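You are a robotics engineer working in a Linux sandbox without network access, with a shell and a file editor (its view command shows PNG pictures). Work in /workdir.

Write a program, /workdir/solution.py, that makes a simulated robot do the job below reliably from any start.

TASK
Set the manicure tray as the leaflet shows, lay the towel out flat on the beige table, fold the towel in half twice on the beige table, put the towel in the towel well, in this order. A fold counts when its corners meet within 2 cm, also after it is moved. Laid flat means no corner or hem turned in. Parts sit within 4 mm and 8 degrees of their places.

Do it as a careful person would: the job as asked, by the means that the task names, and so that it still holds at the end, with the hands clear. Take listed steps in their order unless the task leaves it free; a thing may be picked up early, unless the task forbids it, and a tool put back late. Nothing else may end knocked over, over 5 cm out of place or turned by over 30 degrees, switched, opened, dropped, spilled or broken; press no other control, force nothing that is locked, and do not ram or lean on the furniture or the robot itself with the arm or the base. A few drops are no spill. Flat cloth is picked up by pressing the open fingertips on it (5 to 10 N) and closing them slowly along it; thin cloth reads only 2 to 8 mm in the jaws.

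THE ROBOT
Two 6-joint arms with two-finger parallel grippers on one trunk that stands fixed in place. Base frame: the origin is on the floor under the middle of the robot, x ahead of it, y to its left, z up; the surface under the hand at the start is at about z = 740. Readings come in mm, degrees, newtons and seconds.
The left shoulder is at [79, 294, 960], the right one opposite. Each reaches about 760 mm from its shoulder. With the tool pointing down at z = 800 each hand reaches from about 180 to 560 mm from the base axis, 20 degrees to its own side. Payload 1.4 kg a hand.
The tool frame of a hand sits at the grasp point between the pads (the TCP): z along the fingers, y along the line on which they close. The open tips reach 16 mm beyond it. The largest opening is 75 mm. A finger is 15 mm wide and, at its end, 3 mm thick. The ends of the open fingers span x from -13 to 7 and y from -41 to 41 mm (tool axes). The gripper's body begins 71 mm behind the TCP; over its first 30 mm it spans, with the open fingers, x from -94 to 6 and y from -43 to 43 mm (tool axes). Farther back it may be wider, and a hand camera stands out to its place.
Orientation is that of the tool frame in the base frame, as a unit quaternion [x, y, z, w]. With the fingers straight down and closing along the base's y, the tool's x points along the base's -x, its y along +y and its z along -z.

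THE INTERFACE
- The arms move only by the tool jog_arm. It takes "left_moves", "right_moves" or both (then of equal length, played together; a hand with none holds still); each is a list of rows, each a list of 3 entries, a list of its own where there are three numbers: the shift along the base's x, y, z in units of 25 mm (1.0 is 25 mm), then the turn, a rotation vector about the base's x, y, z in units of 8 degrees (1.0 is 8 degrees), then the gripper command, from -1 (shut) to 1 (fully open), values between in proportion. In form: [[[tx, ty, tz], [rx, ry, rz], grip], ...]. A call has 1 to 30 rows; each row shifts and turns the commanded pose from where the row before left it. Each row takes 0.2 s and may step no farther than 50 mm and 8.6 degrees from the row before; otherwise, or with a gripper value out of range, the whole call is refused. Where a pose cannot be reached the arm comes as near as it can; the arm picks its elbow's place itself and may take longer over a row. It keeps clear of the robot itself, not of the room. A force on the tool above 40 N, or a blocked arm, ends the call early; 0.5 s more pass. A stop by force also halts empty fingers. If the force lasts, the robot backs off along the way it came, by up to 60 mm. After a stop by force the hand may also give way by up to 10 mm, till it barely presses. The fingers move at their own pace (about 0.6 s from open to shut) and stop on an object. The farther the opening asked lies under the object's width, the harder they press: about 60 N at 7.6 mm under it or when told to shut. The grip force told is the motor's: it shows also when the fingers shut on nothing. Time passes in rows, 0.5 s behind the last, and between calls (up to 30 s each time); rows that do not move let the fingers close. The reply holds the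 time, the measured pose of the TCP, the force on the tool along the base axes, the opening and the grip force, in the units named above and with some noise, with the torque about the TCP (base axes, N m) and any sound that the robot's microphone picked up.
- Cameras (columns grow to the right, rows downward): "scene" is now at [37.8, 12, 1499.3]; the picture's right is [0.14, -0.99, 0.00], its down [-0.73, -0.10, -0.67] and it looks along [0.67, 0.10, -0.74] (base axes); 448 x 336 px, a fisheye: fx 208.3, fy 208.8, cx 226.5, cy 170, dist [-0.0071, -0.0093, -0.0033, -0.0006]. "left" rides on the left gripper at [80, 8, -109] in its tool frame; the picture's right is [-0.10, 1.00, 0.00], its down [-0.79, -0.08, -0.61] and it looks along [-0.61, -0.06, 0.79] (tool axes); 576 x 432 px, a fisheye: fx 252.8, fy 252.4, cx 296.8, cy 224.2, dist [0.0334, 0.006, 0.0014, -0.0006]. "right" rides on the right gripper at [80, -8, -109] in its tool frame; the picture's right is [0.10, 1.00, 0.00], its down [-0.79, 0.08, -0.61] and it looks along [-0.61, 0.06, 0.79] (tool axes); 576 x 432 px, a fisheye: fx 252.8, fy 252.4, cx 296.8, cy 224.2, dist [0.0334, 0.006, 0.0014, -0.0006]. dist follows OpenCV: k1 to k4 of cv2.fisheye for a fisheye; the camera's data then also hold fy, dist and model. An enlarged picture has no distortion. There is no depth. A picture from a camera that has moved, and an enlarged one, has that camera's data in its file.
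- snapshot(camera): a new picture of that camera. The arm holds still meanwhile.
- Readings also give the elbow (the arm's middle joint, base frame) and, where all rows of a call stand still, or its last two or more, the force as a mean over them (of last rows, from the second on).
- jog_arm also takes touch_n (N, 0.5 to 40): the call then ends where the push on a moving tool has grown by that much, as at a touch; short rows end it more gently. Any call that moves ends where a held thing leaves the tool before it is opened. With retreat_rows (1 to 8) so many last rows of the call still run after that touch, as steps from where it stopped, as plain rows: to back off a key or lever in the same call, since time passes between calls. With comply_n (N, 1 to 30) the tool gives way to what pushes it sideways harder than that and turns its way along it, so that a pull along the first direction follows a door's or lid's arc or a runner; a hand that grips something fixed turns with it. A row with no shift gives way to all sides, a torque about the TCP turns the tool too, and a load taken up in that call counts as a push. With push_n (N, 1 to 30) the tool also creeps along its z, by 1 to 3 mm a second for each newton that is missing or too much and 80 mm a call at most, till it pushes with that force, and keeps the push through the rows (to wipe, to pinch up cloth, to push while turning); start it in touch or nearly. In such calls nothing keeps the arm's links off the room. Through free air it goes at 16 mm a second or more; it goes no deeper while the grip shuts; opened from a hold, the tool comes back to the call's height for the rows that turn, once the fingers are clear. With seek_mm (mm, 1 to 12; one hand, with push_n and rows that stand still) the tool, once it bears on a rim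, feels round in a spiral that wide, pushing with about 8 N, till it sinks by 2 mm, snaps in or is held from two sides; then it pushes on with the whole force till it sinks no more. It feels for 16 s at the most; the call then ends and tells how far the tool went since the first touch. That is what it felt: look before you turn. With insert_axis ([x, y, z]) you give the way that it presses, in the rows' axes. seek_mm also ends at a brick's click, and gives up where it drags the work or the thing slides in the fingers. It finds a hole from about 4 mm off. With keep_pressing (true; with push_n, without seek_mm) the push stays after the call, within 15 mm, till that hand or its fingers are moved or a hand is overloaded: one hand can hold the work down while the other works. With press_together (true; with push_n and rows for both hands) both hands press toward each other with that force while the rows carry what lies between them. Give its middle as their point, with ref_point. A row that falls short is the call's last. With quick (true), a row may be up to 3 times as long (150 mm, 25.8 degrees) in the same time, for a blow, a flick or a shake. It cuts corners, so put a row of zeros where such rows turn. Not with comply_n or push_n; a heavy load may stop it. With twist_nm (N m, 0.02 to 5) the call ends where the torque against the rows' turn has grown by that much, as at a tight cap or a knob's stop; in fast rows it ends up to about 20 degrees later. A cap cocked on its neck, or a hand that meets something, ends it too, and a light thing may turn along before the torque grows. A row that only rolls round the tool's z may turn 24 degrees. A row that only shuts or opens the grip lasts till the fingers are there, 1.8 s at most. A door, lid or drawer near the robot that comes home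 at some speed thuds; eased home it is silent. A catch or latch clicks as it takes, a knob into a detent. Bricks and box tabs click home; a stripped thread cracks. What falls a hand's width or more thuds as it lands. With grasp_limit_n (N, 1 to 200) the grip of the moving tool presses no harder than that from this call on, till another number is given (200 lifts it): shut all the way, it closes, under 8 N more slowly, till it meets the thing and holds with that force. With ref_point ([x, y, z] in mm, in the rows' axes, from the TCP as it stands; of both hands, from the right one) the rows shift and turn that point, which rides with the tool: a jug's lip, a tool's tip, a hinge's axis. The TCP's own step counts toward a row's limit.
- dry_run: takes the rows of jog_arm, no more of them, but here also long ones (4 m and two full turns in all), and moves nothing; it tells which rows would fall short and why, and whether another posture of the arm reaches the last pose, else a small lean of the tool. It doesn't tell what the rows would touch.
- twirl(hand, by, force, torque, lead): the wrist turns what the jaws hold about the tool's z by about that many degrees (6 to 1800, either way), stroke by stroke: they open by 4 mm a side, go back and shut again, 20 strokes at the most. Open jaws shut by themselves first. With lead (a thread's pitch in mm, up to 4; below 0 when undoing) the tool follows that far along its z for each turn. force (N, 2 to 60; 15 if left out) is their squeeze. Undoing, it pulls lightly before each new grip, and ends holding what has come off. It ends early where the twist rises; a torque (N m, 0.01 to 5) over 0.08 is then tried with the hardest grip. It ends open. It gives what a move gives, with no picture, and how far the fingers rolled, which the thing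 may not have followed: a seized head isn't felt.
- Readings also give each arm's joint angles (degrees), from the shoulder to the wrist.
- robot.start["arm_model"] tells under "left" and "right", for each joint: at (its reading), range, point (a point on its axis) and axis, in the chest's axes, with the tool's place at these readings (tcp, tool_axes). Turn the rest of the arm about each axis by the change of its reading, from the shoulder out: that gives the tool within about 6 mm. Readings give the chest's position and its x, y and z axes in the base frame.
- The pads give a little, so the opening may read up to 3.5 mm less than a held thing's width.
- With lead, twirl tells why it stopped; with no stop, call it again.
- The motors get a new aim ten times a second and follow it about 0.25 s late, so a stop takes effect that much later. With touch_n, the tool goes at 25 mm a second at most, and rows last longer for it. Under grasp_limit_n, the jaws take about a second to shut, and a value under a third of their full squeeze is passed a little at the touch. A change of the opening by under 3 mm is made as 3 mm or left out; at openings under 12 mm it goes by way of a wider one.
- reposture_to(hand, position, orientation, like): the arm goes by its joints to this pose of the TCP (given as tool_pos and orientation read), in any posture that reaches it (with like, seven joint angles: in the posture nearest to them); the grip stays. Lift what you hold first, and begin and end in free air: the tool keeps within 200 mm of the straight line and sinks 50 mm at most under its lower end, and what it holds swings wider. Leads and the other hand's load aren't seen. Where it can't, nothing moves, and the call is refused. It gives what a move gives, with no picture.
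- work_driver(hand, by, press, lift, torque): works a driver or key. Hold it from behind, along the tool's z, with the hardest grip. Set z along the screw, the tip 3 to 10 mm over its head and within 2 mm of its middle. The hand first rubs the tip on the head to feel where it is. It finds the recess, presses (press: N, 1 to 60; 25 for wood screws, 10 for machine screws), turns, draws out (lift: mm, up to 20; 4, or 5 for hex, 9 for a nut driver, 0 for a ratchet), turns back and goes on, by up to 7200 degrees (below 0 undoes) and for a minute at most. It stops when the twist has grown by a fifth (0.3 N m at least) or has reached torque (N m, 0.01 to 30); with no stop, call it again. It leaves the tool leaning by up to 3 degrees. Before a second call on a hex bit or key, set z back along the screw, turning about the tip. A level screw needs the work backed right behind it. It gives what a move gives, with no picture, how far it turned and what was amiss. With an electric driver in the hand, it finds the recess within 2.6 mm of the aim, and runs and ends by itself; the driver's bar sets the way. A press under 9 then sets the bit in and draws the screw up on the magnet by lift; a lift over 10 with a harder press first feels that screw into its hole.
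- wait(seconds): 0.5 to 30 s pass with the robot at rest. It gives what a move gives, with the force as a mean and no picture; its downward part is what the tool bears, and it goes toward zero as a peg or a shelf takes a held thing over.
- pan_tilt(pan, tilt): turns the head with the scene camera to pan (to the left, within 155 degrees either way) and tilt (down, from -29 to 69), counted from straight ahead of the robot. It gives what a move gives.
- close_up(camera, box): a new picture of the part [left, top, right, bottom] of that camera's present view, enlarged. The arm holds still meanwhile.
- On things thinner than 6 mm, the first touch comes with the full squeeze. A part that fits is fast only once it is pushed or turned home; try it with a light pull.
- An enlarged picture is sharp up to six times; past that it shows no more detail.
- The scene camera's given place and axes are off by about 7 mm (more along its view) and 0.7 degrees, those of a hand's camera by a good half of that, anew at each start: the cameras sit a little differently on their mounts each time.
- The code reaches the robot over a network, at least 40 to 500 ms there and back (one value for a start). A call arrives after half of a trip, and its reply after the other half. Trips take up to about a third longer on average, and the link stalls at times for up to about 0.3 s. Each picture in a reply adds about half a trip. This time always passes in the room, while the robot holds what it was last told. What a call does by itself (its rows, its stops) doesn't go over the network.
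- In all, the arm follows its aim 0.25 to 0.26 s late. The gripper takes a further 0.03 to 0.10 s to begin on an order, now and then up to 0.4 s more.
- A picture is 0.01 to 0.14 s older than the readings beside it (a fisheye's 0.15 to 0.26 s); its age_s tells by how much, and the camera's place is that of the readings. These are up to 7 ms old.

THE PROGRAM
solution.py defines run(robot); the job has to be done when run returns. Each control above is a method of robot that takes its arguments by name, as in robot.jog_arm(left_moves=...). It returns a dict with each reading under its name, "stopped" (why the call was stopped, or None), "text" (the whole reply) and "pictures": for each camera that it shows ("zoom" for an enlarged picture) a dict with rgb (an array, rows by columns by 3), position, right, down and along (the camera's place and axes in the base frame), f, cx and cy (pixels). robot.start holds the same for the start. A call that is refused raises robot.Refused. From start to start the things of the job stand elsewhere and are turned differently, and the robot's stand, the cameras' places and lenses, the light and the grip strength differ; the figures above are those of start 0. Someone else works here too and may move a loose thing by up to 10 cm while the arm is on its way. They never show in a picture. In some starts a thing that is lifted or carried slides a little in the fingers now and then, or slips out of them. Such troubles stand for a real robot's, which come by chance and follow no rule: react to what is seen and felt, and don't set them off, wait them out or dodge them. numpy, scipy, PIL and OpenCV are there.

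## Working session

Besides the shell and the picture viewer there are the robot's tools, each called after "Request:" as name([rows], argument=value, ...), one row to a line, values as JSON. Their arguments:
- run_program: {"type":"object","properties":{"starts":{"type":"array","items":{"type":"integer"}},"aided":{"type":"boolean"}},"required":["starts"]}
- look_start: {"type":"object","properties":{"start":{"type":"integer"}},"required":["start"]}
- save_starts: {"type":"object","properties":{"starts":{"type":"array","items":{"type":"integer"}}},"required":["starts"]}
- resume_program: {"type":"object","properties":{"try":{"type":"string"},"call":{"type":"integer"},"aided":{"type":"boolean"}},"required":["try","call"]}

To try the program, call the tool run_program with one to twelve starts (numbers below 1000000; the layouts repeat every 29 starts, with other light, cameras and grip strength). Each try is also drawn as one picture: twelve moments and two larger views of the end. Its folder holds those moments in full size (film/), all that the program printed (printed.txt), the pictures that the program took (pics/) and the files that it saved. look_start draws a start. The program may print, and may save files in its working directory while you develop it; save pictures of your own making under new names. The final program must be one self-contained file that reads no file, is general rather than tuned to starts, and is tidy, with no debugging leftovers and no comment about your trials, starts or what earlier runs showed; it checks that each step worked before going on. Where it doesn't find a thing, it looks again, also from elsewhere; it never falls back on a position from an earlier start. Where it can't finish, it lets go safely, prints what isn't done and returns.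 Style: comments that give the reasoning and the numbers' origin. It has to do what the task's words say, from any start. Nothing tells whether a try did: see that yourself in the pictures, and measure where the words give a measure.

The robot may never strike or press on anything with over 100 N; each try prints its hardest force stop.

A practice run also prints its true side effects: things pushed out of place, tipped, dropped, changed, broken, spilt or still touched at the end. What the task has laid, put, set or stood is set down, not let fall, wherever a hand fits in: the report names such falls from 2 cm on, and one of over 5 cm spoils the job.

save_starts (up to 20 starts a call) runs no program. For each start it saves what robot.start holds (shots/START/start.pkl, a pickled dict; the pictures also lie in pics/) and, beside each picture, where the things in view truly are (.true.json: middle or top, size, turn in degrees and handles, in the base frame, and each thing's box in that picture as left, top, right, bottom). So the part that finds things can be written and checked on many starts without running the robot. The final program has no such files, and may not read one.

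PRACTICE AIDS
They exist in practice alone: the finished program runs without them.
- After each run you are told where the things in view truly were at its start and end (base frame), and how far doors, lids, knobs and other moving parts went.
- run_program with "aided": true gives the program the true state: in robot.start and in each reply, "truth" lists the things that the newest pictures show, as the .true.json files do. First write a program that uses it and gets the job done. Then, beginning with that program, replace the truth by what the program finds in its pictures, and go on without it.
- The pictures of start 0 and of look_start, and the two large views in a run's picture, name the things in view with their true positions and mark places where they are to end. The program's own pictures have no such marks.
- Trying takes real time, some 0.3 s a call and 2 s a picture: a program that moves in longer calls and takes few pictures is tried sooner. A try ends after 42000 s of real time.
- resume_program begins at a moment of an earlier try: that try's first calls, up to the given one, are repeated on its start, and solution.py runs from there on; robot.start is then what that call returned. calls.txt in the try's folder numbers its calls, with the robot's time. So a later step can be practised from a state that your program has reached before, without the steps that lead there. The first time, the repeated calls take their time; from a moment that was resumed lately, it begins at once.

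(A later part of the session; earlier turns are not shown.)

View /workdir/v/259push.png

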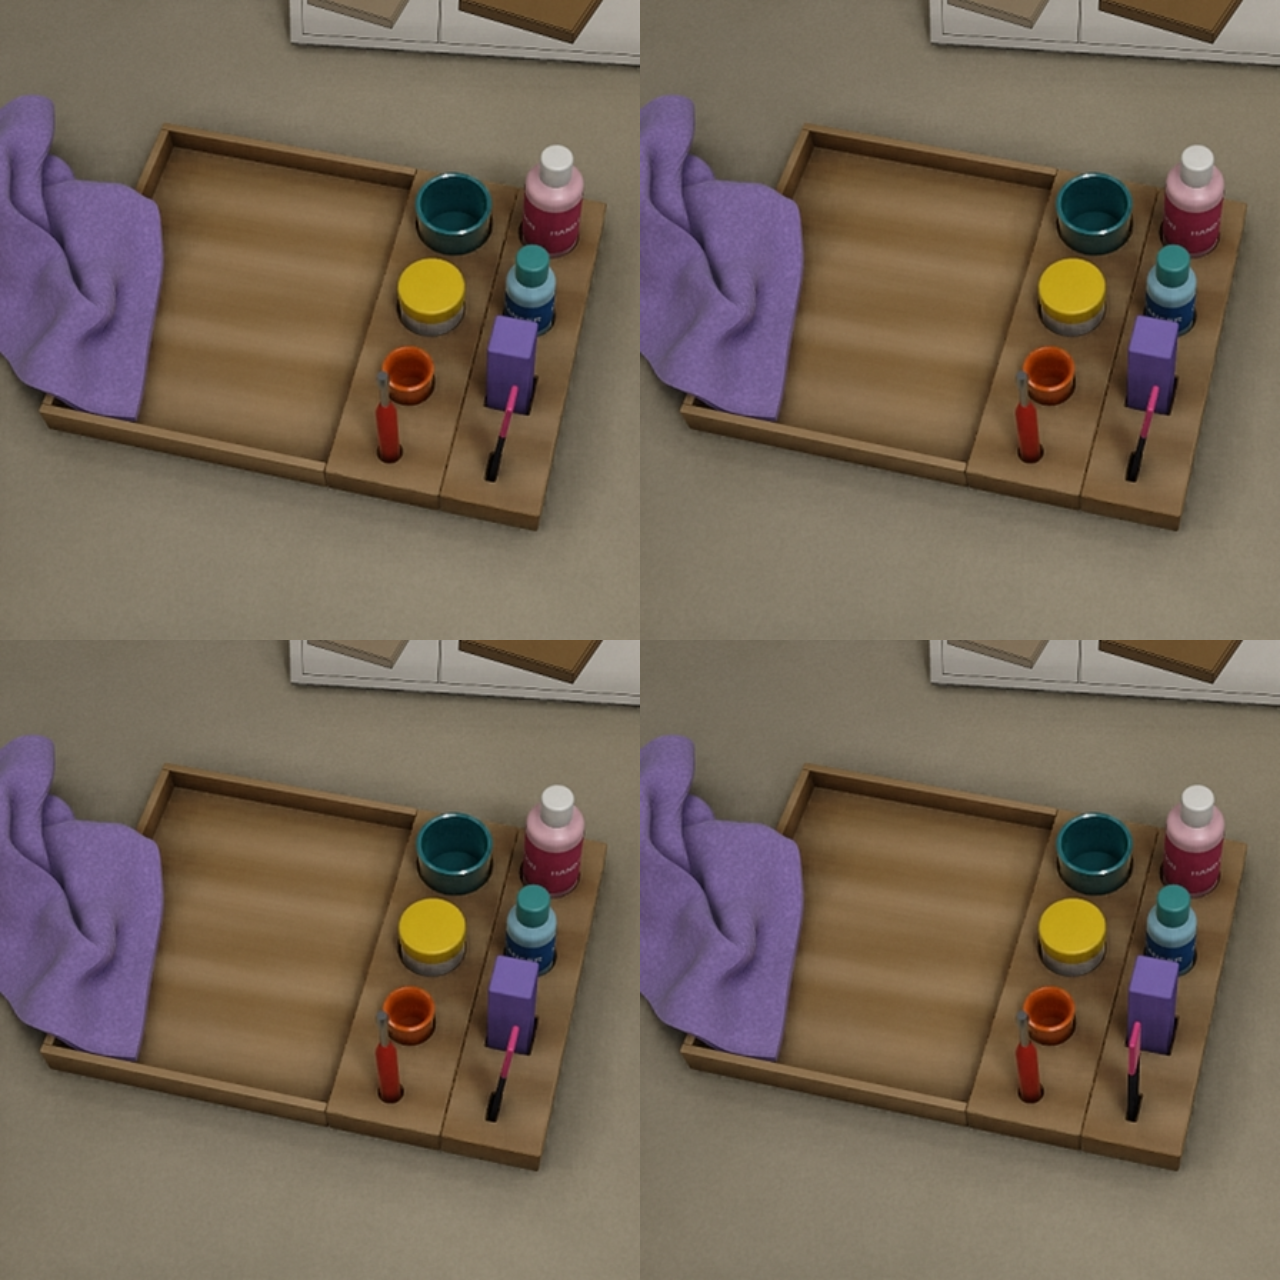

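```bash
cd /workdir && for d in runs/088_*; do cmp -s solution.py $d/solution.py && s=same || s=DIFFERENT; echo "${d#*start} $s: $(sort $d/printed.txt | uniq -c | cut -c6-120 | tr '\n' '|')"; done
```

```text
250 same:  1 Done.| 1 Tray: the pot is no longer there|
251 same:  1 Done.| 2 Tray: a pose on the way is out of reach| 1 Tray: the arm stopped: stopped in row 9 (right hand): the held thing left the tool; the commanded pose is now th|
252 same:  1 Done.| 1 Tray: the part has slipped out of the hand|
253 same:  1 Done.|
254 same:  1 Done.| 1 Towel: the arm stopped: stopped in row 4 (left hand): the held thing left the tool; the commanded pose is now th| 1 Tray: the file does not go down into its place| 1 Tray: the part has slipped out of the hand|
255 same:  1 Done.|
256 same:  1 Done.|
257 same:  1 Done.|
258 same:  1 Done.|
259 same:  1 Not done: laying the towel flat, folding it and putting it in the well.| 1 Stopped: the towel would not lie flat and fold| 1 Towel: the arm stopped: stopped in row 12 (left hand): the held thing left the tool; the commanded pose is now t|14 Towel: the towel is not in view|
260 same:  1 Done.|
261 same:  1 Done.|
```

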